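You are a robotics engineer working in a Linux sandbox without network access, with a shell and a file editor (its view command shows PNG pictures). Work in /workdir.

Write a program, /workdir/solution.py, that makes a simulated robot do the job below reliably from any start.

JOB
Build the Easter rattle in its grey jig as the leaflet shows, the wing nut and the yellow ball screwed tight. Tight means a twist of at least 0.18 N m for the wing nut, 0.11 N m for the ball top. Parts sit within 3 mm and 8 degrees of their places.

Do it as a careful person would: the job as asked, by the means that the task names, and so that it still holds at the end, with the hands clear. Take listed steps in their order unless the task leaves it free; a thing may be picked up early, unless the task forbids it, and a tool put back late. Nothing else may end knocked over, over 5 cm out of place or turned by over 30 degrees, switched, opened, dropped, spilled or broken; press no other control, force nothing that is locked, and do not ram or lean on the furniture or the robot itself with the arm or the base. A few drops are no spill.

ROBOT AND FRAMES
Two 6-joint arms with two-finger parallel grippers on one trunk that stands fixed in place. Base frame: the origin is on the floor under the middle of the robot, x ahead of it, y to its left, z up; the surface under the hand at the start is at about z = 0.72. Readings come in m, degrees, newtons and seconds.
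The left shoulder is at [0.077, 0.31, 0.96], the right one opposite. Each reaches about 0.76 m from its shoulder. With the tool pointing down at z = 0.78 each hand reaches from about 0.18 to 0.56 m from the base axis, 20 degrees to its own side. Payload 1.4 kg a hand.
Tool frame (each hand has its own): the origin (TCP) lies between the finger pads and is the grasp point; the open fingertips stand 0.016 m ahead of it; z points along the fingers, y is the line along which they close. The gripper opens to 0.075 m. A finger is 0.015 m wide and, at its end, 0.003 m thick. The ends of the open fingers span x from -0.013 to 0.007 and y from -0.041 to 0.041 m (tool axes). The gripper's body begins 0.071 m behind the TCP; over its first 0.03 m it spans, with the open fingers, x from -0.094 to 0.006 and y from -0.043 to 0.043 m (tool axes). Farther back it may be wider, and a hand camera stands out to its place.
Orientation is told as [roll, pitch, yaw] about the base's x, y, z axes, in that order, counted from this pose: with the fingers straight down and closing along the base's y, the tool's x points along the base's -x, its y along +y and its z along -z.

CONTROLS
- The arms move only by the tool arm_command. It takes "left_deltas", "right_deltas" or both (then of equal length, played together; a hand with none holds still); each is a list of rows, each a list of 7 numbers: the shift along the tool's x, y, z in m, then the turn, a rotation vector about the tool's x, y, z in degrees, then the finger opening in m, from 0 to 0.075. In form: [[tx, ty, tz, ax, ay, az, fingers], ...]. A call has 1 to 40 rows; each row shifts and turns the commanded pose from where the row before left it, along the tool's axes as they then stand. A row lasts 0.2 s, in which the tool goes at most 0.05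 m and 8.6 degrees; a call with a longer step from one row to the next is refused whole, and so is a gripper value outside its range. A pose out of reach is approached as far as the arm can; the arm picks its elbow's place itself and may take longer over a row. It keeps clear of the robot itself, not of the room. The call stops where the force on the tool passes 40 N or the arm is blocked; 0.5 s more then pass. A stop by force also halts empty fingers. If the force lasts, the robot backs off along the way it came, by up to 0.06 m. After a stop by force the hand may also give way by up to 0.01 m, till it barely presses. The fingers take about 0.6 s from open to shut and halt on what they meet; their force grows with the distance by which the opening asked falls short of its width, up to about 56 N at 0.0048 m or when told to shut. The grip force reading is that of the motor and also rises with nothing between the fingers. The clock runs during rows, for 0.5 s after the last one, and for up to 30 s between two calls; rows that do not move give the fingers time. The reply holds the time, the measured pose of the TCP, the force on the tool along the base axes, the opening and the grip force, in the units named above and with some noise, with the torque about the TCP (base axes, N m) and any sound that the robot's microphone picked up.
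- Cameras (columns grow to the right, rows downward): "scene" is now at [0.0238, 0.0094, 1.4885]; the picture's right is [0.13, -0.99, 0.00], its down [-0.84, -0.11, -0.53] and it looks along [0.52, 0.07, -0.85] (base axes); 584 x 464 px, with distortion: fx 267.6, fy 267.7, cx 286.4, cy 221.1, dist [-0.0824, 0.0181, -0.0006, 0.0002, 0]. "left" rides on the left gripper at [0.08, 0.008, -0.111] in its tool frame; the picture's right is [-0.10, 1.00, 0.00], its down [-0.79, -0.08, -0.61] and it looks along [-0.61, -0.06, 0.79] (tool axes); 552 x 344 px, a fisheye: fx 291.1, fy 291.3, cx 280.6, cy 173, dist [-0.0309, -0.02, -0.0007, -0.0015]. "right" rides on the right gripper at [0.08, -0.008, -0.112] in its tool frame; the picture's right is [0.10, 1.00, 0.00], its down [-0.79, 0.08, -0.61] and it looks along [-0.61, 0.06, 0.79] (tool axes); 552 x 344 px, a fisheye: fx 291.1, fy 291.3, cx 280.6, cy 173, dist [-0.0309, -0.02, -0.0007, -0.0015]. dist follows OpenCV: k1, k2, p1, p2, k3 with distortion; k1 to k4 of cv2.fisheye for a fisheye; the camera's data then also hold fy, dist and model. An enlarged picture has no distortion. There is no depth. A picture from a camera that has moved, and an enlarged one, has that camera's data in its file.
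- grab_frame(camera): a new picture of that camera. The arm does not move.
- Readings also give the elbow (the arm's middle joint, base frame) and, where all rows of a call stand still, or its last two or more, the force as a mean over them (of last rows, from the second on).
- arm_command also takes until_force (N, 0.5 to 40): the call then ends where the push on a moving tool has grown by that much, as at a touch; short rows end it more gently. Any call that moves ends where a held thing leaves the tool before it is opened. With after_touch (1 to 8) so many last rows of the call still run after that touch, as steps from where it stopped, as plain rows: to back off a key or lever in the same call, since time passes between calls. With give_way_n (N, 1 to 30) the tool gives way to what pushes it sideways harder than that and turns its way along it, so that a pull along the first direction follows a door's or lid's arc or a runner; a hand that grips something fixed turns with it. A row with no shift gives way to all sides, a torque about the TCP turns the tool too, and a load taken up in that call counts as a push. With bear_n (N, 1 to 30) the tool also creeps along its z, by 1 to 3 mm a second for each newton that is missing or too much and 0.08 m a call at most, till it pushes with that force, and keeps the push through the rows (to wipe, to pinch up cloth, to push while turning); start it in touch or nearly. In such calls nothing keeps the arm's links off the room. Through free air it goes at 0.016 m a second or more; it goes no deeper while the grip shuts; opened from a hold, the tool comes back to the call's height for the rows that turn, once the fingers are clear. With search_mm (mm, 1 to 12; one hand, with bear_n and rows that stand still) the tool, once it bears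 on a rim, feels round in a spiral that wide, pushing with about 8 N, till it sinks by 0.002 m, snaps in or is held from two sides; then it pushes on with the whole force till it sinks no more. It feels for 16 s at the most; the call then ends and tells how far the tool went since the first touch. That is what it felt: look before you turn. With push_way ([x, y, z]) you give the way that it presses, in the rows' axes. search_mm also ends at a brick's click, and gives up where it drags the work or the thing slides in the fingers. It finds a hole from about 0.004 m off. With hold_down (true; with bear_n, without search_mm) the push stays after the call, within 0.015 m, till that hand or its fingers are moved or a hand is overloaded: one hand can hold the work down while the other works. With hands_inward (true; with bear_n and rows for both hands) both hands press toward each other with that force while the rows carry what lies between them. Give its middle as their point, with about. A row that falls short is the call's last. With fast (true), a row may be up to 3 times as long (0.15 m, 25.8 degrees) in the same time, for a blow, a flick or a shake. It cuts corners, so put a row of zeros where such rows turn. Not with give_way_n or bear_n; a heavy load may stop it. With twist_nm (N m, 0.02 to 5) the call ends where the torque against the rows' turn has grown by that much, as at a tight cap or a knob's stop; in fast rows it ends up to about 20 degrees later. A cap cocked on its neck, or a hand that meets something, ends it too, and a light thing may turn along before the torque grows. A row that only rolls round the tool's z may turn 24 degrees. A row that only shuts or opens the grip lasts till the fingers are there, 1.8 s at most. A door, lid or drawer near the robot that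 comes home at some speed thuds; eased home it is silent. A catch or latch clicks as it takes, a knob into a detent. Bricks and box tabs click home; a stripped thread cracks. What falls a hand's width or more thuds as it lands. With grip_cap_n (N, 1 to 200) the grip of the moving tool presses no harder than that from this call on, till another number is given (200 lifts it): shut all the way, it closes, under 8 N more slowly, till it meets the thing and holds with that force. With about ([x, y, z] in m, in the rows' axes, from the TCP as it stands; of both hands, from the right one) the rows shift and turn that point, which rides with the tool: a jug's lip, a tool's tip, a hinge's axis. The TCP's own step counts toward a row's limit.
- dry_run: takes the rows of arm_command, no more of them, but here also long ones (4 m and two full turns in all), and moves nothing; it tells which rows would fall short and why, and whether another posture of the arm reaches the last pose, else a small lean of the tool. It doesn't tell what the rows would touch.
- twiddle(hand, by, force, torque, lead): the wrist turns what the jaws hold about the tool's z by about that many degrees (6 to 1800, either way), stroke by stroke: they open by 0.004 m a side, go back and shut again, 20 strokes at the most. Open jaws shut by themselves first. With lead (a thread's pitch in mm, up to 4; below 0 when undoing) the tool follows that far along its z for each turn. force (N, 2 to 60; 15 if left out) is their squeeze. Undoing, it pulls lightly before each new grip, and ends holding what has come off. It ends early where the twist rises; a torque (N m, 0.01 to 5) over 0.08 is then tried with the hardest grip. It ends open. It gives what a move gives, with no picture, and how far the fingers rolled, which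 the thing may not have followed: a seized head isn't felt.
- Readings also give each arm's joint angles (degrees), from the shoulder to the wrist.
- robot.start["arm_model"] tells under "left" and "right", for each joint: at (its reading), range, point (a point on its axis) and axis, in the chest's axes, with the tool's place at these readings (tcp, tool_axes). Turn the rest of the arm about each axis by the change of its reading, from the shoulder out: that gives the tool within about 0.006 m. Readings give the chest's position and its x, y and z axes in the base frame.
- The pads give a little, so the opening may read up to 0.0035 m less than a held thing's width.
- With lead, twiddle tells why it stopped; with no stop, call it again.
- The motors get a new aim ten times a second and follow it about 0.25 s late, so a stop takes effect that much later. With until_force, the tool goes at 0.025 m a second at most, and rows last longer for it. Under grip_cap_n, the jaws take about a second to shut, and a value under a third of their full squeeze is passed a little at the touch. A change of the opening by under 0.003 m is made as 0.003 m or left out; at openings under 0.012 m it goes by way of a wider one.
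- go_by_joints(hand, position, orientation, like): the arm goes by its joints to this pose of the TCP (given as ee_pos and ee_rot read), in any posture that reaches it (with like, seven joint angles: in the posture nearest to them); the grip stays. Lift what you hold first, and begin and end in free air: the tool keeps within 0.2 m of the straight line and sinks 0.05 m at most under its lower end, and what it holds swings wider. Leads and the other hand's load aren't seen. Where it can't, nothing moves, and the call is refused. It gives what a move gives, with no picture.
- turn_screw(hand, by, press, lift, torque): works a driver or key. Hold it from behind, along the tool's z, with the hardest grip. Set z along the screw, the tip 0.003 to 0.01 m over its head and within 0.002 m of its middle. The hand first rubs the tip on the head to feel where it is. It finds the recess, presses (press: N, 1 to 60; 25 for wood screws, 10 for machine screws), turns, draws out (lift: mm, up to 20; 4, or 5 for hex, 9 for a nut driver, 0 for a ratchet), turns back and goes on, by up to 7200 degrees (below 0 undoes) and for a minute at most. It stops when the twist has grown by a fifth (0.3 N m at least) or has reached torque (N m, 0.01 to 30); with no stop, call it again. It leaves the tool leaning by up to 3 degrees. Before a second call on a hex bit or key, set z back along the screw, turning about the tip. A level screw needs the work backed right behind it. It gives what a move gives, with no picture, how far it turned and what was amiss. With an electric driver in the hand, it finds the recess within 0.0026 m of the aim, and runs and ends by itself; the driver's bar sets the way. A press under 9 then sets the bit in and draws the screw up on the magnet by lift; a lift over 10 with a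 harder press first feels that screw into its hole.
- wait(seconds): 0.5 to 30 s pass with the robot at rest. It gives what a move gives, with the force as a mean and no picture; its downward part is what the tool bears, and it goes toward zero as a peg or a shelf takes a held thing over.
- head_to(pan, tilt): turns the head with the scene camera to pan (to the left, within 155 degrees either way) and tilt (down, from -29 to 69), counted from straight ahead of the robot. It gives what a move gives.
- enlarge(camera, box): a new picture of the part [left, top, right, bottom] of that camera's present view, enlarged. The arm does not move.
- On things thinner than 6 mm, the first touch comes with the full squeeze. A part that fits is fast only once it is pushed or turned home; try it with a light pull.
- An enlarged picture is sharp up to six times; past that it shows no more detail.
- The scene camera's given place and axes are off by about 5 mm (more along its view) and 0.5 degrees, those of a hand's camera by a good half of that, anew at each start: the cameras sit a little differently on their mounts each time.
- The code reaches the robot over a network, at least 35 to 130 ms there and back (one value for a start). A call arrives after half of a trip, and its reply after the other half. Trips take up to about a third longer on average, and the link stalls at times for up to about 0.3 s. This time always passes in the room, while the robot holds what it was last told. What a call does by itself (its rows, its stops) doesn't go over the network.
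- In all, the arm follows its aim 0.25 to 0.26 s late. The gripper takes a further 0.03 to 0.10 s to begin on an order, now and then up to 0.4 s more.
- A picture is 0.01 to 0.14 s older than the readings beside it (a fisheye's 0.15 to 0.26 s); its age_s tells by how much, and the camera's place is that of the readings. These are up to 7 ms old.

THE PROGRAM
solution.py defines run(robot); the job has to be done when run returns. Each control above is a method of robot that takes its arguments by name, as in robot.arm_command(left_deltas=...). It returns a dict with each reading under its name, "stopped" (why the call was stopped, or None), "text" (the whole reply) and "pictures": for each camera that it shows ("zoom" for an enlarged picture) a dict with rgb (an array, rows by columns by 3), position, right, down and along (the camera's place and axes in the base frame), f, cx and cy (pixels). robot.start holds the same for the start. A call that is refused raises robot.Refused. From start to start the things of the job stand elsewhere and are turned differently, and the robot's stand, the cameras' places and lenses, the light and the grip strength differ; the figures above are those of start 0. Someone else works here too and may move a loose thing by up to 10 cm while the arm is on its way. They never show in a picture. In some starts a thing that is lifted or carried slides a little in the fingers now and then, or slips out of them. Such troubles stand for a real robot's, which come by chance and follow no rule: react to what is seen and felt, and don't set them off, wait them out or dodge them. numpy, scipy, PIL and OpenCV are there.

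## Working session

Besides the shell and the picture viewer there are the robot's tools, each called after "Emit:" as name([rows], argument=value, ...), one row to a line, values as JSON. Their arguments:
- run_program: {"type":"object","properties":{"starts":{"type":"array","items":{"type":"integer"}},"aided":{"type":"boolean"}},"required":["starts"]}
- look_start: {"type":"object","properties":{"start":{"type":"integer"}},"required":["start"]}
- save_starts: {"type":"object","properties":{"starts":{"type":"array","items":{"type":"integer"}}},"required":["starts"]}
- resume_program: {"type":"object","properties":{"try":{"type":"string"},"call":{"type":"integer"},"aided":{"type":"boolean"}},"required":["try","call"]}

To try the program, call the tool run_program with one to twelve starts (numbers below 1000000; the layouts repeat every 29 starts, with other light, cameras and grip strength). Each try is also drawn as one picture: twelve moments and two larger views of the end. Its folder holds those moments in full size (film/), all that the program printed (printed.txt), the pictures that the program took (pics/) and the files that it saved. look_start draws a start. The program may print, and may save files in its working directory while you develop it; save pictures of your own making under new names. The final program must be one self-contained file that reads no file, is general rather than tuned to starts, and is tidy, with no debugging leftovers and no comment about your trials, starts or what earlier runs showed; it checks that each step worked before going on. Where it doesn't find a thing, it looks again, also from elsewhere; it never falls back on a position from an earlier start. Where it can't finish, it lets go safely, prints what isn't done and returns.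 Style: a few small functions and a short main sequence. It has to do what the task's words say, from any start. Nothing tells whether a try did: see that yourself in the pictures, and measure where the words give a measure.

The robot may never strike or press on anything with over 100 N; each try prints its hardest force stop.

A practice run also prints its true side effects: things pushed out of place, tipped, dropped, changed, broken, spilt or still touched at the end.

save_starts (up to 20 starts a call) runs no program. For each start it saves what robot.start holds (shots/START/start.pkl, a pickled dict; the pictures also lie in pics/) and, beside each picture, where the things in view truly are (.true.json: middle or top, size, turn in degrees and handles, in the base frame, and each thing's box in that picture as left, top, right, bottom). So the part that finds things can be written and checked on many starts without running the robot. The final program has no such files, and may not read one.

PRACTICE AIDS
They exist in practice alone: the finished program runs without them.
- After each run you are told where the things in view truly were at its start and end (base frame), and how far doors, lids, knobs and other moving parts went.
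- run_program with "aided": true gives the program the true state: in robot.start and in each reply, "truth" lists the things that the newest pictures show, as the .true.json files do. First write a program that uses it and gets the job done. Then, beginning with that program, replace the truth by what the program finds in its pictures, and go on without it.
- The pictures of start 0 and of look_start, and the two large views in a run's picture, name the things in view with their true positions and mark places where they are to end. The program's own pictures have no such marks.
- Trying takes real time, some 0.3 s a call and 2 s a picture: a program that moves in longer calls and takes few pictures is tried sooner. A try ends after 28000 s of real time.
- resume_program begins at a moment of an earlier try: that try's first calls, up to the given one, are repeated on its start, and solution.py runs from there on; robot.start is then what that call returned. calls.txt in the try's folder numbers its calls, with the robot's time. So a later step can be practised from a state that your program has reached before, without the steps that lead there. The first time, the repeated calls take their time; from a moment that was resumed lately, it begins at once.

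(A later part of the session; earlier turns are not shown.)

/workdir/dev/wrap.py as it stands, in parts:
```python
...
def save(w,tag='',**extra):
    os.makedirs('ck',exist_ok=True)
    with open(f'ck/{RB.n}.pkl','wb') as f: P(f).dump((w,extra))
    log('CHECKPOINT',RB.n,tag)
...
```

Emit:
run_program(starts=[1840,2205,2237,2270,2301,2331,2363,2393,2426,2458,2490,2522])

```text
start 1840: the program ran to its end; ended at 1564 s after 1409 calls; force stops 0; side effects: none; picture: runs/060_start1840/film.png
truly, at the start (base frame, m): rattle handle middle [0.295, -0.379, 0.789], turned -107.0 degrees; plain cheek middle [0.721, -0.124, 0.761], turned 14.0 degrees; cog wheel middle [0.493, -0.161, 0.732], turned -151.0 degrees; slotted end block middle [0.477, -0.433, 0.733], turned -122.0 degrees; wooden reed middle [0.278, -0.473, 0.753], turned -107.0 degrees; painted cheek middle [0.664, -0.012, 0.738], turned -129.0 degrees; wing nut middle [0.527, -0.35, 0.727], turned 104.0 degrees; ball top middle [0.362, -0.216, 0.734], turned 89.0 degrees; rattle parts block middle [0.259, -0.431, 0.735], turned -107.0 degrees; cart wheel middle [0.205, -0.658, 0.769], turned -135.0 degrees; rooster body middle [0.065, -0.623, 0.746], turned -135.0 degrees
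truly, at the end (base frame, m): rattle handle middle [0.591, -0.208, 0.791], turned 43.0 degrees; plain cheek middle [0.535, -0.263, 0.827], turned -135.0 degrees; cog wheel middle [0.591, -0.208, 0.82], turned 132.0 degrees; slotted end block middle [0.485, -0.312, 0.821], turned -135.0 degrees; wooden reed middle [0.533, -0.265, 0.82], turned 44.0 degrees; painted cheek middle [0.535, -0.263, 0.837], turned -135.0 degrees; wing nut middle [0.474, -0.324, 0.85], turned -81.0 degrees; ball top middle [0.591, -0.208, 0.857], turned 79.0 degrees; cart wheel middle [0.205, -0.658, 0.769], turned -135.0 degrees; rooster body middle [0.065, -0.623, 0.746], turned -135.0 degrees; cart wheel middle [0.159, -0.704, 0.769], turned -135.0 degrees; rattle parts block middle [0.258, -0.431, 0.735], turned -107.0 degrees; wheel parts block middle [0.124, -0.739, 0.731], turned -135.0 degrees; axle block middle [-0.035, -0.728, 0.741], turned -135.0 degrees; drawbar grip middle [0.046, -0.817, 0.755], turned -135.0 degrees; rooster cart leaflet middle [0.247, -0.925, 0.853], turned -135.0 degrees
Trouble: the right arm was stopped: stopped in row 1 (right hand): the held thing left the tool; the commanded pose is now the measured one
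The nut is tight at 0.27 N m.
The ball is tight at 0.19 N m.
The rattle is built.

start 2205: the program ran to its end; ended at 1254 s after 876 calls; force stops 0; side effects: none; picture: runs/060_start2205/film.png
truly, at the start (base frame, m): rattle handle middle [0.45, -0.111, 0.789], turned -94.0 degrees; plain cheek middle [0.476, 0.573, 0.752], turned -39.0 degrees; cog wheel middle [0.326, 0.294, 0.732], turned 19.0 degrees; slotted end block middle [0.574, 0.335, 0.733], turned -2.0 degrees; wooden reed middle [0.454, -0.207, 0.753], turned -94.0 degrees; painted cheek middle [0.339, 0.488, 0.738], turned -90.0 degrees; wing nut middle [0.391, 0.17, 0.727], turned 177.0 degrees; ball top middle [0.535, -0.128, 0.734], turned -17.0 degrees; rooster body middle [0.437, -0.445, 0.746], turned -90.0 degrees; axle block middle [0.44, -0.59, 0.741], turned -90.0 degrees; cart wheel middle [0.56, -0.435, 0.769], turned -90.0 degrees; cart wheel middle [0.56, -0.37, 0.769], turned -90.0 degrees; linchpin middle [0.56, -0.495, 0.746], turned -90.0 degrees; cheek rest middle [0.384, 0.488, 0.727], turned -90.0 degrees; linchpin middle [0.56, -0.545, 0.746], turned -90.0 degrees; wheel parts block middle [0.56, -0.485, 0.731], turned -90.0 degrees
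truly, at the end (base frame, m): rattle handle middle [0.515, 0.22, 0.791], turned -180.0 degrees; plain cheek middle [0.515, 0.142, 0.827], turned -90.0 degrees; cog wheel middle [0.516, 0.22, 0.82], turned 90.0 degrees; slotted end block middle [0.514, 0.072, 0.821], turned -91.0 degrees; wooden reed middle [0.515, 0.139, 0.82], turned -90.0 degrees; painted cheek middle [0.461, 0.142, 0.729], turned -91.0 degrees; wing nut middle [0.391, 0.17, 0.727], turned 177.0 degrees; ball top middle [0.535, -0.128, 0.734], turned -17.0 degrees; rooster body middle [0.437, -0.445, 0.746], turned -90.0 degrees; axle block middle [0.44, -0.59, 0.741], turned -90.0 degrees; cheek rest middle [0.384, 0.488, 0.727], turned -90.0 degrees; cart wheel middle [0.56, -0.435, 0.769], turned -90.0 degrees; linchpin middle [0.56, -0.495, 0.746], turned -90.0 degrees; cart wheel middle [0.56, -0.37, 0.769], turned -90.0 degrees; linchpin middle [0.56, -0.545, 0.746], turned -90.0 degrees; wheel parts block middle [0.56, -0.485, 0.731], turned -90.0 degrees
Trouble: the left arm was stopped: stopped in row 3 (left hand): the held thing left the tool; the commanded pose is now the measured one
Trouble: no grasp reaches the painted
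Trouble: no grasp reaches the painted
Trouble: no grasp reaches the painted
Trouble: no grasp reaches the painted
Trouble: no grasp reaches the painted
Trouble: no grasp reaches the painted
Trouble: no grasp reaches the painted
Not done: painted, nut, ball

start 2237: the program ran to its end; ended at 1610 s after 1391 calls; force stops 0; side effects: none; picture: runs/060_start2237/film.png
truly, at the start (base frame, m): rattle handle middle [0.465, -0.165, 0.789], turned -92.0 degrees; plain cheek middle [0.525, 0.354, 0.761], turned 78.0 degrees; cog wheel middle [0.622, 0.232, 0.732], turned 86.0 degrees; slotted end block middle [0.61, 0.161, 0.733], turned 23.0 degrees; wooden reed middle [0.471, -0.26, 0.753], turned -92.0 degrees; painted cheek middle [0.455, 0.416, 0.738], turned -111.0 degrees; wing nut middle [0.381, 0.171, 0.727], turned -48.0 degrees; ball top middle [0.381, 0.066, 0.734], turned -148.0 degrees; rattle parts block middle [0.443, -0.224, 0.735], turned -92.0 degrees; cheek rest middle [0.497, 0.4, 0.727], turned -111.0 degrees
truly, at the end (base frame, m): rattle handle middle [0.515, 0.12, 0.791], turned -92.0 degrees; plain cheek middle [0.515, 0.042, 0.827], turned -90.0 degrees; cog wheel middle [0.515, 0.12, 0.82], turned -4.0 degrees; slotted end block middle [0.515, -0.029, 0.821], turned -90.0 degrees; wooden reed middle [0.514, 0.039, 0.82], turned -89.0 degrees; painted cheek middle [0.515, 0.042, 0.837], turned -90.0 degrees; wing nut middle [0.515, -0.044, 0.85], turned 3.0 degrees; ball top middle [0.515, 0.12, 0.857], turned -101.0 degrees; rooster body middle [0.437, -0.545, 0.746], turned -90.0 degrees; axle block middle [0.44, -0.69, 0.741], turned -90.0 degrees; cart wheel middle [0.56, -0.47, 0.769], turned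 -90.0 degrees; cart wheel middle [0.56, -0.535, 0.769], turned -90.0 degrees; rattle parts block middle [0.442, -0.225, 0.735], turned -92.0 degrees; linchpin middle [0.56, -0.595, 0.746], turned -90.0 degrees; cheek rest middle [0.497, 0.4, 0.727], turned -111.0 degrees; wheel parts block middle [0.56, -0.585, 0.731], turned -90.0 degrees
The nut is tight at 0.26 N m.
The ball is tight at 0.20 N m.
The rattle is built.

start 2270: the program ran to its end; ended at 1437 s after 1410 calls; force stops 0; side effects: none; picture: runs/060_start2270/film.png
truly, at the start (base frame, m): rattle handle middle [0.494, -0.077, 0.789], turned -92.0 degrees; plain cheek middle [0.535, 0.491, 0.751], turned 1.0 degrees; cog wheel middle [0.521, 0.354, 0.732], turned -26.0 degrees; slotted end block middle [0.414, 0.267, 0.733], turned -87.0 degrees; wooden reed middle [0.501, -0.173, 0.753], turned -92.0 degrees; painted cheek middle [0.392, 0.506, 0.738], turned -93.0 degrees; wing nut middle [0.439, 0.2, 0.727], turned -159.0 degrees; ball top middle [0.666, 0.14, 0.734], turned -133.0 degrees; rattle parts block middle [0.472, -0.137, 0.735], turned -92.0 degrees; cheek rest middle [0.437, 0.504, 0.727], turned -93.0 degrees
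truly, at the end (base frame, m): rattle handle middle [0.565, 0.22, 0.791], turned -92.0 degrees; plain cheek middle [0.565, 0.142, 0.827], turned -90.0 degrees; cog wheel middle [0.565, 0.22, 0.82], turned -3.0 degrees; slotted end block middle [0.565, 0.072, 0.821], turned -90.0 degrees; wooden reed middle [0.565, 0.139, 0.82], turned -90.0 degrees; painted cheek middle [0.565, 0.142, 0.837], turned -90.0 degrees; wing nut middle [0.565, 0.056, 0.85], turned 20.0 degrees; ball top middle [0.565, 0.22, 0.857], turned -143.0 degrees; rooster body middle [0.487, -0.445, 0.746], turned -90.0 degrees; axle block middle [0.49, -0.59, 0.741], turned -90.0 degrees; cheek rest middle [0.437, 0.504, 0.727], turned -93.0 degrees; cart wheel middle [0.61, -0.435, 0.769], turned -90.0 degrees; linchpin middle [0.61, -0.495, 0.746], turned -90.0 degrees; cart wheel middle [0.61, -0.37, 0.769], turned -90.0 degrees; linchpin middle [0.61, -0.545, 0.746], turned -90.0 degrees; wheel parts block middle [0.61, -0.485, 0.731], turned -90.0 degrees
The nut is tight at 0.26 N m.
Trouble: the ball does not show in the hand
The ball is tight at 0.23 N m.
The rattle is built.

start 2301: the program ran to its end; ended at 1570 s after 1503 calls; force stops 0; side effects: none; picture: runs/060_start2301/film.png
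truly, at the start (base frame, m): rattle handle middle [0.547, -0.271, 0.789], turned -115.0 degrees; plain cheek middle [0.562, 0.418, 0.755], turned -106.0 degrees; cog wheel middle [0.418, 0.163, 0.732], turned -64.0 degrees; slotted end block middle [0.384, -0.093, 0.733], turned -10.0 degrees; wooden reed middle [0.515, -0.361, 0.753], turned -115.0 degrees; painted cheek middle [0.433, 0.351, 0.738], turned -81.0 degrees; wing nut middle [0.603, 0.117, 0.727], turned -127.0 degrees; ball top middle [0.421, -0.01, 0.734], turned -132.0 degrees; cheek rest middle [0.478, 0.358, 0.727], turned -81.0 degrees; rattle parts block middle [0.503, -0.316, 0.735], turned -115.0 degrees
truly, at the end (base frame, m): rattle handle middle [0.515, 0.07, 0.791], turned -92.0 degrees; plain cheek middle [0.515, -0.008, 0.827], turned -90.0 degrees; cog wheel middle [0.515, 0.07, 0.82], turned 177.0 degrees; slotted end block middle [0.515, -0.079, 0.821], turned -90.0 degrees; wooden reed middle [0.516, -0.011, 0.82], turned -90.0 degrees; painted cheek middle [0.515, -0.008, 0.837], turned -90.0 degrees; wing nut middle [0.515, -0.095, 0.85], turned -114.0 degrees; ball top middle [0.515, 0.07, 0.857], turned -64.0 degrees; rooster body middle [0.437, -0.595, 0.746], turned -90.0 degrees; cheek rest middle [0.478, 0.358, 0.727], turned -81.0 degrees; axle block middle [0.44, -0.74, 0.741], turned -90.0 degrees; cart wheel middle [0.56, -0.52, 0.769], turned -90.0 degrees; cart wheel middle [0.56, -0.585, 0.769], turned -90.0 degrees; rattle parts block middle [0.503, -0.316, 0.735], turned -115.0 degrees; wheel parts block middle [0.56, -0.635, 0.731], turned -90.0 degrees
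Trouble: the left arm was stopped: stopped in row 8 (left hand): the held thing left the tool; the commanded pose is now the measured one
Trouble: the right arm was stopped: stopped in row 7 (right hand): the held thing left the tool; the commanded pose is now the measured one
The nut is tight at 0.27 N m.
The ball is tight at 0.20 N m.
The rattle is built.

start 2331: the program ran to its end; ended at 1444 s after 1421 calls; force stops 0; side effects: none; picture: runs/060_start2331/film.png
truly, at the start (base frame, m): rattle handle middle [0.497, -0.067, 0.789], turned -81.0 degrees; plain cheek middle [0.616, 0.296, 0.751], turned -179.0 degrees; cog wheel middle [0.362, 0.169, 0.732], turned 96.0 degrees; slotted end block middle [0.44, 0.141, 0.733], turned 163.0 degrees; wooden reed middle [0.522, -0.159, 0.753], turned -81.0 degrees; painted cheek middle [0.397, 0.48, 0.738], turned -75.0 degrees; wing nut middle [0.511, 0.025, 0.727], turned 76.0 degrees; ball top middle [0.39, 0.31, 0.734], turned -95.0 degrees; rattle parts block middle [0.487, -0.13, 0.735], turned -81.0 degrees; rooster body middle [0.487, -0.445, 0.746], turned -90.0 degrees; cart wheel middle [0.61, -0.37, 0.769], turned -90.0 degrees
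truly, at the end (base frame, m): rattle handle middle [0.565, 0.22, 0.791], turned -2.0 degrees; plain cheek middle [0.565, 0.142, 0.827], turned -90.0 degrees; cog wheel middle [0.565, 0.22, 0.82], turned 177.0 degrees; slotted end block middle [0.566, 0.072, 0.821], turned -90.0 degrees; wooden reed middle [0.566, 0.139, 0.82], turned -90.0 degrees; painted cheek middle [0.565, 0.142, 0.837], turned -90.0 degrees; wing nut middle [0.566, 0.056, 0.85], turned -144.0 degrees; ball top middle [0.565, 0.22, 0.857], turned -130.0 degrees; rooster body middle [0.487, -0.445, 0.746], turned -90.0 degrees; axle block middle [0.49, -0.59, 0.741], turned -90.0 degrees; cheek rest middle [0.44, 0.492, 0.727], turned -75.0 degrees; cart wheel middle [0.61, -0.435, 0.769], turned -90.0 degrees; linchpin middle [0.61, -0.495, 0.746], turned -90.0 degrees; linchpin middle [0.61, -0.545, 0.746], turned -90.0 degrees; cart wheel middle [0.61, -0.37, 0.769], turned -90.0 degrees; wheel parts block middle [0.61, -0.485, 0.731], turned -90.0 degrees
The nut is tight at 0.26 N m.
The ball is tight at 0.21 N m.
The rattle is built.

start 2363: the program ran to its end; ended at 1502 s after 1420 calls; force stops 0; side effects: none; picture: runs/060_start2363/film.png
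truly, at the start (base frame, m): rattle handle middle [0.452, -0.165, 0.789], turned -76.0 degrees; plain cheek middle [0.592, 0.289, 0.76], turned -107.0 degrees; cog wheel middle [0.417, 0.309, 0.732], turned -11.0 degrees; slotted end block middle [0.388, 0.054, 0.733], turned -139.0 degrees; wooden reed middle [0.486, -0.255, 0.753], turned -76.0 degrees; painted cheek middle [0.502, 0.382, 0.738], turned -96.0 degrees; wing nut middle [0.426, 0.181, 0.727], turned 21.0 degrees; ball top middle [0.575, -0.154, 0.734], turned 29.0 degrees; rooster body middle [0.437, -0.495, 0.746], turned -90.0 degrees; axle block middle [0.44, -0.64, 0.741], turned -90.0 degrees; cart wheel middle [0.56, -0.42, 0.769], turned -90.0 degrees; cart wheel middle [0.56, -0.485, 0.769], turned -90.0 degrees; rattle parts block middle [0.448, -0.228, 0.735], turned -76.0 degrees; linchpin middle [0.56, -0.545, 0.746], turned -90.0 degrees; wheel parts block middle [0.56, -0.535, 0.731], turned -90.0 degrees; linchpin middle [0.56, -0.595, 0.746], turned -90.0 degrees
truly, at the end (base frame, m): rattle handle middle [0.515, 0.17, 0.791], turned -92.0 degrees; plain cheek middle [0.515, 0.092, 0.827], turned -90.0 degrees; cog wheel middle [0.515, 0.17, 0.82], turned -93.0 degrees; slotted end block middle [0.516, 0.022, 0.821], turned -90.0 degrees; wooden reed middle [0.516, 0.089, 0.82], turned 90.0 degrees; painted cheek middle [0.515, 0.092, 0.837], turned -90.0 degrees; wing nut middle [0.516, 0.006, 0.85], turned -103.0 degrees; ball top middle [0.515, 0.17, 0.857], turned 87.0 degrees; rooster body middle [0.437, -0.495, 0.746], turned -90.0 degrees; axle block middle [0.44, -0.64, 0.741], turned -90.0 degrees; cart wheel middle [0.56, -0.485, 0.769], turned -90.0 degrees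; cart wheel middle [0.56, -0.42, 0.769], turned -90.0 degrees; linchpin middle [0.56, -0.545, 0.746], turned -90.0 degrees; linchpin middle [0.56, -0.595, 0.746], turned -90.0 degrees; wheel parts block middle [0.56, -0.535, 0.731], turned -90.0 degrees; rattle parts block middle [0.447, -0.228, 0.735], turned -76.0 degrees
The nut is tight at 0.33 N m.
The ball is tight at 0.22 N m.
The rattle is built.

start 2393: the program ran to its end; ended at 1604 s after 1442 calls; force stops 0; side effects: none; picture: runs/060_start2393/film.png
truly, at the start (base frame, m): rattle handle middle [0.383, -0.183, 0.789], turned -81.0 degrees; plain cheek middle [0.604, 0.299, 0.747], turned 70.0 degrees; cog wheel middle [0.4, -0.078, 0.732], turned 176.0 degrees; slotted end block middle [0.54, -0.174, 0.733], turned 43.0 degrees; wooden reed middle [0.407, -0.275, 0.753], turned -81.0 degrees; painted cheek middle [0.492, 0.409, 0.738], turned -109.0 degrees; wing nut middle [0.344, 0.308, 0.727], turned -41.0 degrees; ball top middle [0.475, 0.233, 0.734], turned 95.0 degrees; rattle parts block middle [0.372, -0.245, 0.735], turned -81.0 degrees; cheek rest middle [0.535, 0.395, 0.727], turned -109.0 degrees
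truly, at the end (base frame, m): rattle handle middle [0.515, 0.12, 0.791], turned -92.0 degrees; plain cheek middle [0.515, 0.042, 0.827], turned -90.0 degrees; cog wheel middle [0.515, 0.12, 0.82], turned -94.0 degrees; slotted end block middle [0.515, -0.028, 0.821], turned -90.0 degrees; wooden reed middle [0.515, 0.039, 0.82], turned 90.0 degrees; painted cheek middle [0.515, 0.042, 0.837], turned -90.0 degrees; wing nut middle [0.515, -0.044, 0.85], turned 171.0 degrees; ball top middle [0.515, 0.12, 0.857], turned -16.0 degrees; rooster body middle [0.437, -0.545, 0.746], turned -90.0 degrees; axle block middle [0.44, -0.69, 0.741], turned -90.0 degrees; rattle parts block middle [0.372, -0.245, 0.735], turned -81.0 degrees; cart wheel middle [0.56, -0.535, 0.769], turned -90.0 degrees; cart wheel middle [0.56, -0.47, 0.769], turned -90.0 degrees; linchpin middle [0.56, -0.595, 0.746], turned -90.0 degrees; cheek rest middle [0.533, 0.395, 0.727], turned -110.0 degrees; wheel parts block middle [0.56, -0.585, 0.731], turned -90.0 degrees
The nut is tight at 0.26 N m.
The ball is tight at 0.23 N m.
The rattle is built.

start 2426: the program ran to its end; ended at 1838 s after 1603 calls; force stops 0; side effects: none; picture: runs/060_start2426/film.png
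truly, at the start (base frame, m): rattle handle middle [0.418, -0.256, 0.789], turned -84.0 degrees; plain cheek middle [0.552, 0.286, 0.759], turned 96.0 degrees; cog wheel middle [0.317, -0.145, 0.732], turned -164.0 degrees; slotted end block middle [0.422, 0.169, 0.733], turned 117.0 degrees; wooden reed middle [0.438, -0.349, 0.753], turned -84.0 degrees; painted cheek middle [0.455, 0.363, 0.738], turned -89.0 degrees; wing nut middle [0.463, -0.142, 0.727], turned -120.0 degrees; ball top middle [0.324, 0.261, 0.734], turned -68.0 degrees; rattle parts block middle [0.404, -0.318, 0.735], turned -84.0 degrees; cheek rest middle [0.5, 0.364, 0.727], turned -89.0 degrees; rooster body middle [0.437, -0.595, 0.746], turned -90.0 degrees; cart wheel middle [0.56, -0.52, 0.769], turned -90.0 degrees
truly, at the end (base frame, m): rattle handle middle [0.515, 0.07, 0.791], turned -92.0 degrees; plain cheek middle [0.515, -0.008, 0.827], turned -90.0 degrees; cog wheel middle [0.515, 0.07, 0.82], turned 177.0 degrees; slotted end block middle [0.515, -0.078, 0.821], turned -90.0 degrees; wooden reed middle [0.515, -0.009, 0.82], turned 90.0 degrees; painted cheek middle [0.515, -0.008, 0.837], turned -90.0 degrees; wing nut middle [0.515, -0.094, 0.85], turned -12.0 degrees; ball top middle [0.515, 0.07, 0.857], turned 159.0 degrees; rooster body middle [0.437, -0.595, 0.746], turned -90.0 degrees; rattle parts block middle [0.404, -0.318, 0.735], turned -84.0 degrees; cart wheel middle [0.56, -0.52, 0.769], turned -90.0 degrees; axle block middle [0.44, -0.74, 0.741], turned -90.0 degrees; cart wheel middle [0.56, -0.585, 0.769], turned -90.0 degrees; cheek rest middle [0.494, 0.365, 0.727], turned -91.0 degrees; linchpin middle [0.56, -0.645, 0.746], turned -90.0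 degrees; wheel parts block middle [0.56, -0.635, 0.731], turned -90.0 degrees
The nut is tight at 0.26 N m.
The ball is tight at 0.20 N m.
The rattle is built.

start 2458: the program ran to its end; ended at 1648 s after 1482 calls; force stops 0; side effects: none; picture: runs/060_start2458/film.png
truly, at the start (base frame, m): rattle handle middle [0.449, -0.179, 0.789], turned -87.0 degrees; plain cheek middle [0.623, 0.132, 0.755], turned -80.0 degrees; cog wheel middle [0.448, 0.35, 0.732], turned -153.0 degrees; slotted end block middle [0.58, -0.377, 0.733], turned 105.0 degrees; wooden reed middle [0.465, -0.273, 0.753], turned -87.0 degrees; painted cheek middle [0.554, 0.305, 0.738], turned -107.0 degrees; wing nut middle [0.508, -0.065, 0.727], turned -152.0 degrees; ball top middle [0.558, -0.177, 0.734], turned -33.0 degrees; rattle parts block middle [0.433, -0.24, 0.735], turned -87.0 degrees; cheek rest middle [0.597, 0.292, 0.727], turned -107.0 degrees
truly, at the end (base frame, m): rattle handle middle [0.565, 0.07, 0.791], turned -2.0 degrees; plain cheek middle [0.565, -0.008, 0.827], turned -90.0 degrees; cog wheel middle [0.565, 0.07, 0.82], turned 177.0 degrees; slotted end block middle [0.565, -0.079, 0.821], turned -90.0 degrees; wooden reed middle [0.565, -0.012, 0.82], turned 90.0 degrees; painted cheek middle [0.565, -0.008, 0.837], turned -90.0 degrees; wing nut middle [0.565, -0.094, 0.85], turned 51.0 degrees; ball top middle [0.565, 0.07, 0.857], turned -78.0 degrees; rooster body middle [0.487, -0.595, 0.746], turned -90.0 degrees; rattle parts block middle [0.433, -0.24, 0.735], turned -87.0 degrees; axle block middle [0.49, -0.74, 0.741], turned -90.0 degrees; cart wheel middle [0.61, -0.52, 0.769], turned -90.0 degrees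; cart wheel middle [0.61, -0.585, 0.769], turned -90.0 degrees
Trouble: the left arm was stopped: stopped in row 6 (left hand): the held thing left the tool; the commanded pose is now the measured one
The nut is tight at 0.27 N m.
The ball is tight at 0.20 N m.
The rattle is built.

start 2490: the program ran to its end; ended at 1621 s after 1424 calls; force stops 0; side effects: none; picture: runs/060_start2490/film.png
truly, at the start (base frame, m): rattle handle middle [0.471, -0.002, 0.789], turned -78.0 degrees; plain cheek middle [0.548, 0.393, 0.753], turned -147.0 degrees; cog wheel middle [0.398, 0.308, 0.732], turned -104.0 degrees; slotted end block middle [0.658, -0.05, 0.733], turned 100.0 degrees; wooden reed middle [0.5, -0.093, 0.753], turned -78.0 degrees; painted cheek middle [0.438, 0.506, 0.738], turned -104.0 degrees; wing nut middle [0.495, 0.261, 0.727], turned 180.0 degrees; ball top middle [0.596, -0.036, 0.734], turned -129.0 degrees; rooster body middle [0.487, -0.445, 0.746], turned -90.0 degrees; axle block middle [0.49, -0.59, 0.741], turned -90.0 degrees; cheek rest middle [0.482, 0.495, 0.727], turned -104.0 degrees; cart wheel middle [0.61, -0.435, 0.769], turned -90.0 degrees; cart wheel middle [0.61, -0.37, 0.769], turned -90.0 degrees; linchpin middle [0.61, -0.495, 0.746], turned -90.0 degrees; wheel parts block middle [0.61, -0.485, 0.731], turned -90.0 degrees; linchpin middle [0.61, -0.545, 0.746], turned -90.0 degrees
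truly, at the end (base frame, m): rattle handle middle [0.565, 0.22, 0.791], turned -2.0 degrees; plain cheek middle [0.565, 0.142, 0.827], turned -90.0 degrees; cog wheel middle [0.565, 0.22, 0.82], turned -93.0 degrees; slotted end block middle [0.565, 0.071, 0.821], turned -90.0 degrees; wooden reed middle [0.564, 0.139, 0.82], turned -89.0 degrees; painted cheek middle [0.565, 0.142, 0.837], turned -90.0 degrees; wing nut middle [0.565, 0.056, 0.85], turned 19.0 degrees; ball top middle [0.565, 0.22, 0.857], turned -145.0 degrees; rooster body middle [0.487, -0.445, 0.746], turned -90.0 degrees; axle block middle [0.49, -0.59, 0.741], turned -90.0 degrees; cheek rest middle [0.482, 0.495, 0.727], turned -104.0 degrees; cart wheel middle [0.61, -0.435, 0.769], turned -90.0 degrees; linchpin middle [0.61, -0.495, 0.746], turned -90.0 degrees; cart wheel middle [0.61, -0.37, 0.769], turned -90.0 degrees; linchpin middle [0.61, -0.545, 0.746], turned -90.0 degrees; wheel parts block middle [0.61, -0.485, 0.731], turned -90.0 degrees
The nut is tight at 0.26 N m.
The ball is tight at 0.23 N m.
The rattle is built.

start 2522: the program ran to its end; ended at 2152 s after 1970 calls; force stops 0; side effects: none; picture: runs/060_start2522/film.png
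truly, at the start (base frame, m): rattle handle middle [0.547, -0.093, 0.789], turned -93.0 degrees; plain cheek middle [0.548, 0.483, 0.76], turned 100.0 degrees; cog wheel middle [0.343, 0.277, 0.732], turned 30.0 degrees; slotted end block middle [0.604, 0.245, 0.733], turned 96.0 degrees; wooden reed middle [0.552, -0.188, 0.753], turned -93.0 degrees; painted cheek middle [0.433, 0.408, 0.738], turned -88.0 degrees; wing nut middle [0.425, 0.224, 0.727], turned 33.0 degrees; ball top middle [0.36, -0.041, 0.734], turned 7.0 degrees; rooster body middle [0.437, -0.445, 0.746], turned -90.0 degrees; axle block middle [0.44, -0.59, 0.741], turned -90.0 degrees; cart wheel middle [0.56, -0.435, 0.769], turned -90.0 degrees; cart wheel middle [0.56, -0.37, 0.769], turned -90.0 degrees; cheek rest middle [0.478, 0.409, 0.727], turned -88.0 degrees; linchpin middle [0.56, -0.495, 0.746], turned -90.0 degrees; linchpin middle [0.56, -0.545, 0.746], turned -90.0 degrees; wheel parts block middle [0.56, -0.485, 0.731], turned -90.0 degrees
truly, at the end (base frame, m): rattle handle middle [0.515, 0.22, 0.791], turned -92.0 degrees; plain cheek middle [0.515, 0.142, 0.827], turned -90.0 degrees; cog wheel middle [0.515, 0.22, 0.82], turned 87.0 degrees; slotted end block middle [0.515, 0.072, 0.821], turned -90.0 degrees; wooden reed middle [0.515, 0.139, 0.82], turned -90.0 degrees; painted cheek middle [0.515, 0.142, 0.837], turned -90.0 degrees; wing nut middle [0.515, 0.056, 0.85], turned -4.0 degrees; ball top middle [0.515, 0.22, 0.857], turned 6.0 degrees; rooster body middle [0.437, -0.445, 0.746], turned -90.0 degrees; axle block middle [0.44, -0.59, 0.741], turned -90.0 degrees; cart wheel middle [0.56, -0.435, 0.769], turned -90.0 degrees; linchpin middle [0.56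, -0.495, 0.746], turned -90.0 degrees; cart wheel middle [0.56, -0.37, 0.769], turned -90.0 degrees; linchpin middle [0.56, -0.545, 0.746], turned -90.0 degrees; wheel parts block middle [0.56, -0.485, 0.731], turned -90.0 degrees; drawbar grip middle [0.56, -0.595, 0.755], turned -90.0 degrees
Trouble: the painted does not go into its place
Trouble: the painted does not go into its place
The nut is tight at 0.26 N m.
The ball is tight at 0.22 N m.
The rattle is built.
```

```bash
cd /workdir; cmp solution.py runs/060_start2522/solution.py && cmp solution.py dev/final_v060.py && echo "solution.py is the file of run 060"; wc -l solution.py; grep -nE "^(import|from) " solution.py; grep -nEi "open\(|pickle|json|truth|trace|debug|trial" solution.py | head; ls runs/060_start2205/film | tail -5
python - <<'E'
from PIL import Image, ImageDraw
import glob
starts=[1840,2205,2237,2270,2301,2331,2363,2393,2426,2458,2490,2522]
m=Image.new('RGB',(6*330,4*262))
for k,s in enumerate(starts):
    fs=sorted(glob.glob(f'/workdir/runs/060_start{s}/pics/*_zoom.png'),key=lambda f:int(f.split('/')[-1].split('_')[0]))[-8:]
    for j,f in enumerate((fs[3],fs[5])):
        im=Image.open(f).convert('RGB').resize((330,262)); ImageDraw.Draw(im).text((5,245),str(s),fill=(0,0,255))
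        m.paste(im,((k%3*2+j)*330,k//3*262))
m.save('/tmp/ends_060.png')
E
```

```text
solution.py is the file of run 060
1834 solution.py
7:import contextlib
8:import functools
9:import itertools
10:import re
12:import cv2
13:import numpy as np
14:from scipy.linalg import block_diag
15:from scipy.optimize import linprog
16:from scipy.spatial import cKDTree
17:from scipy.spatial.transform import Rotation
07_557s.png
08_769s.png
09_909s.png
10_1077s.png
11_1254s.png
```

View /tmp/ends_060.png

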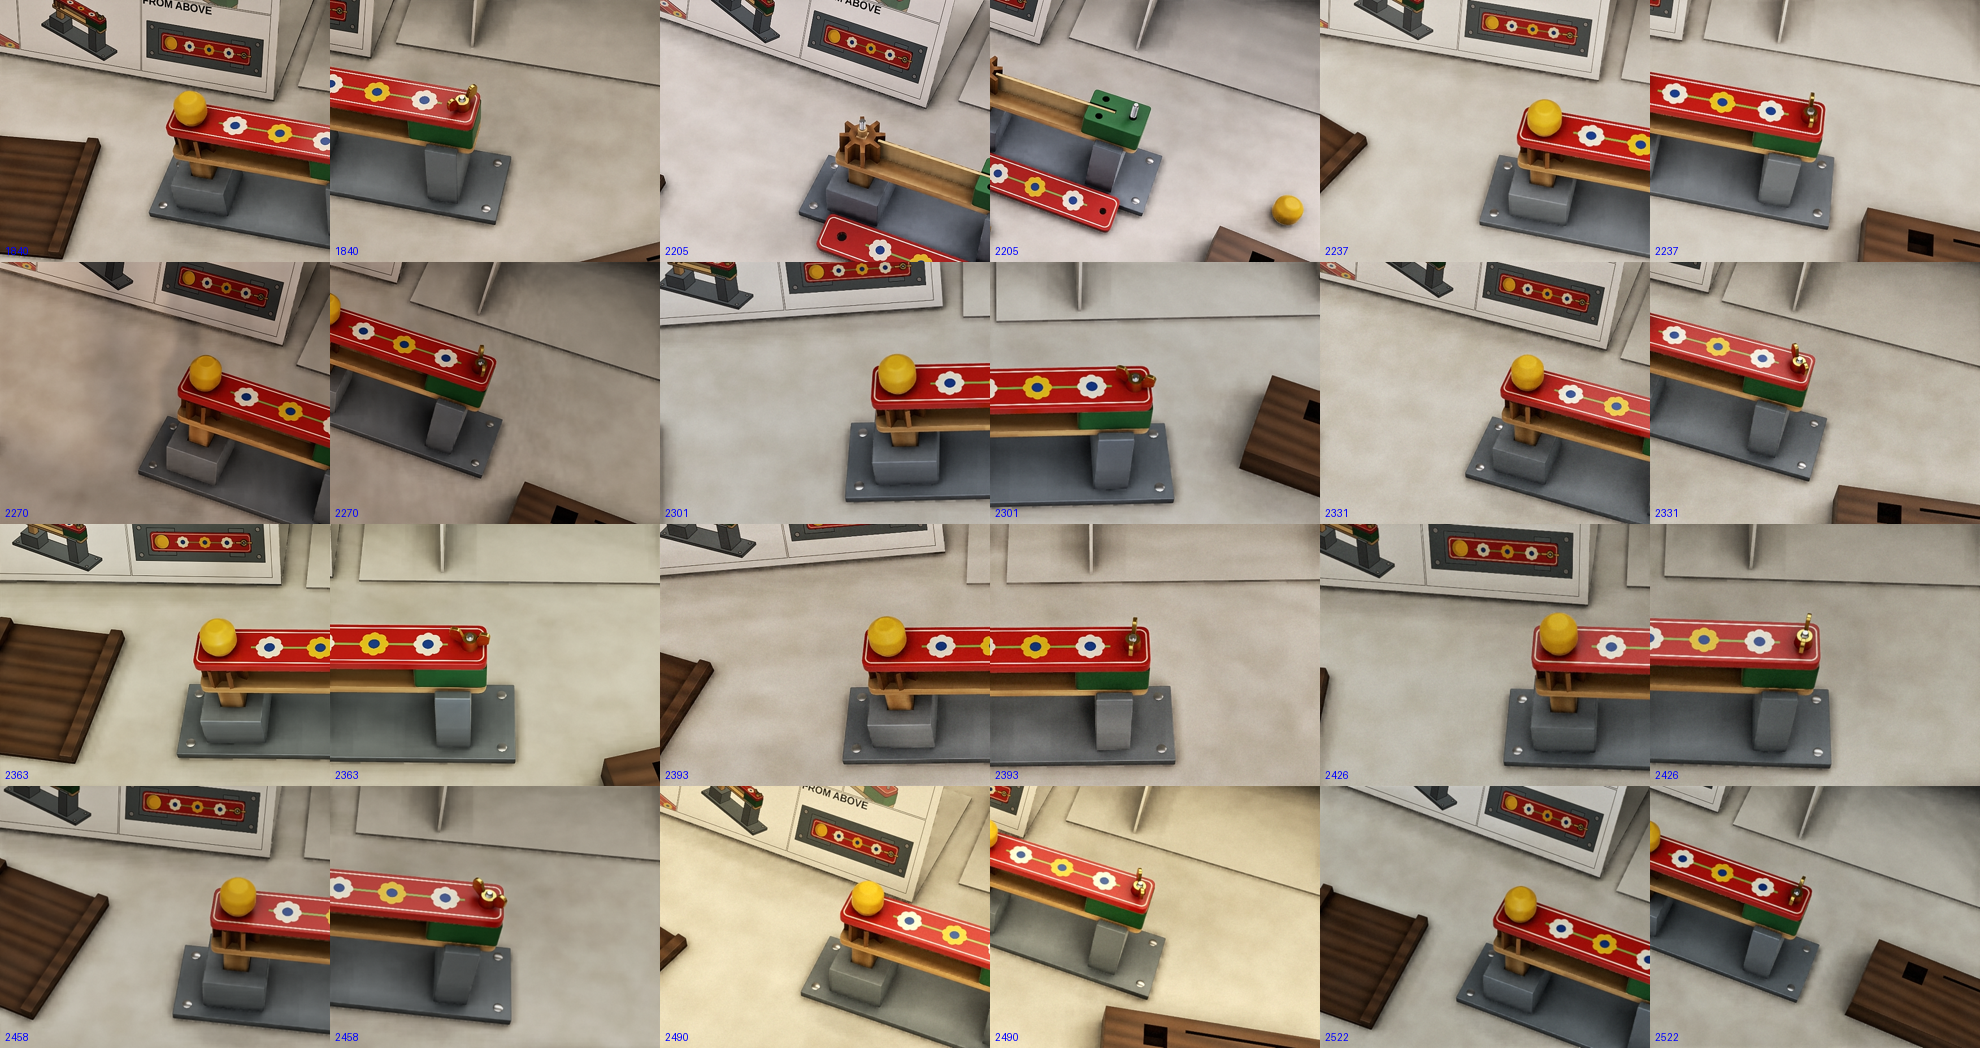

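View /workdir/runs/060_start2205/film.png

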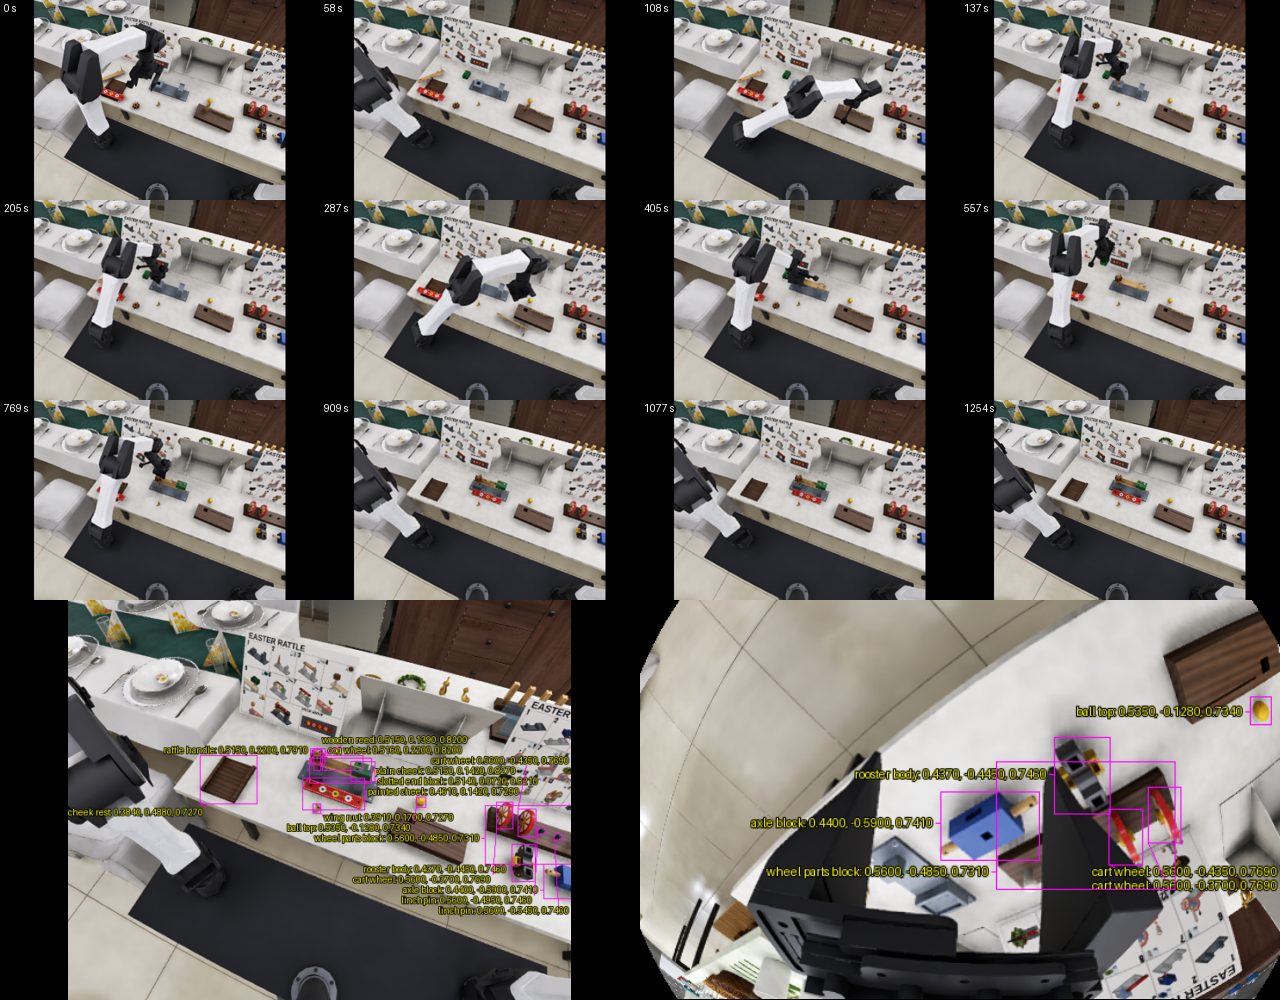

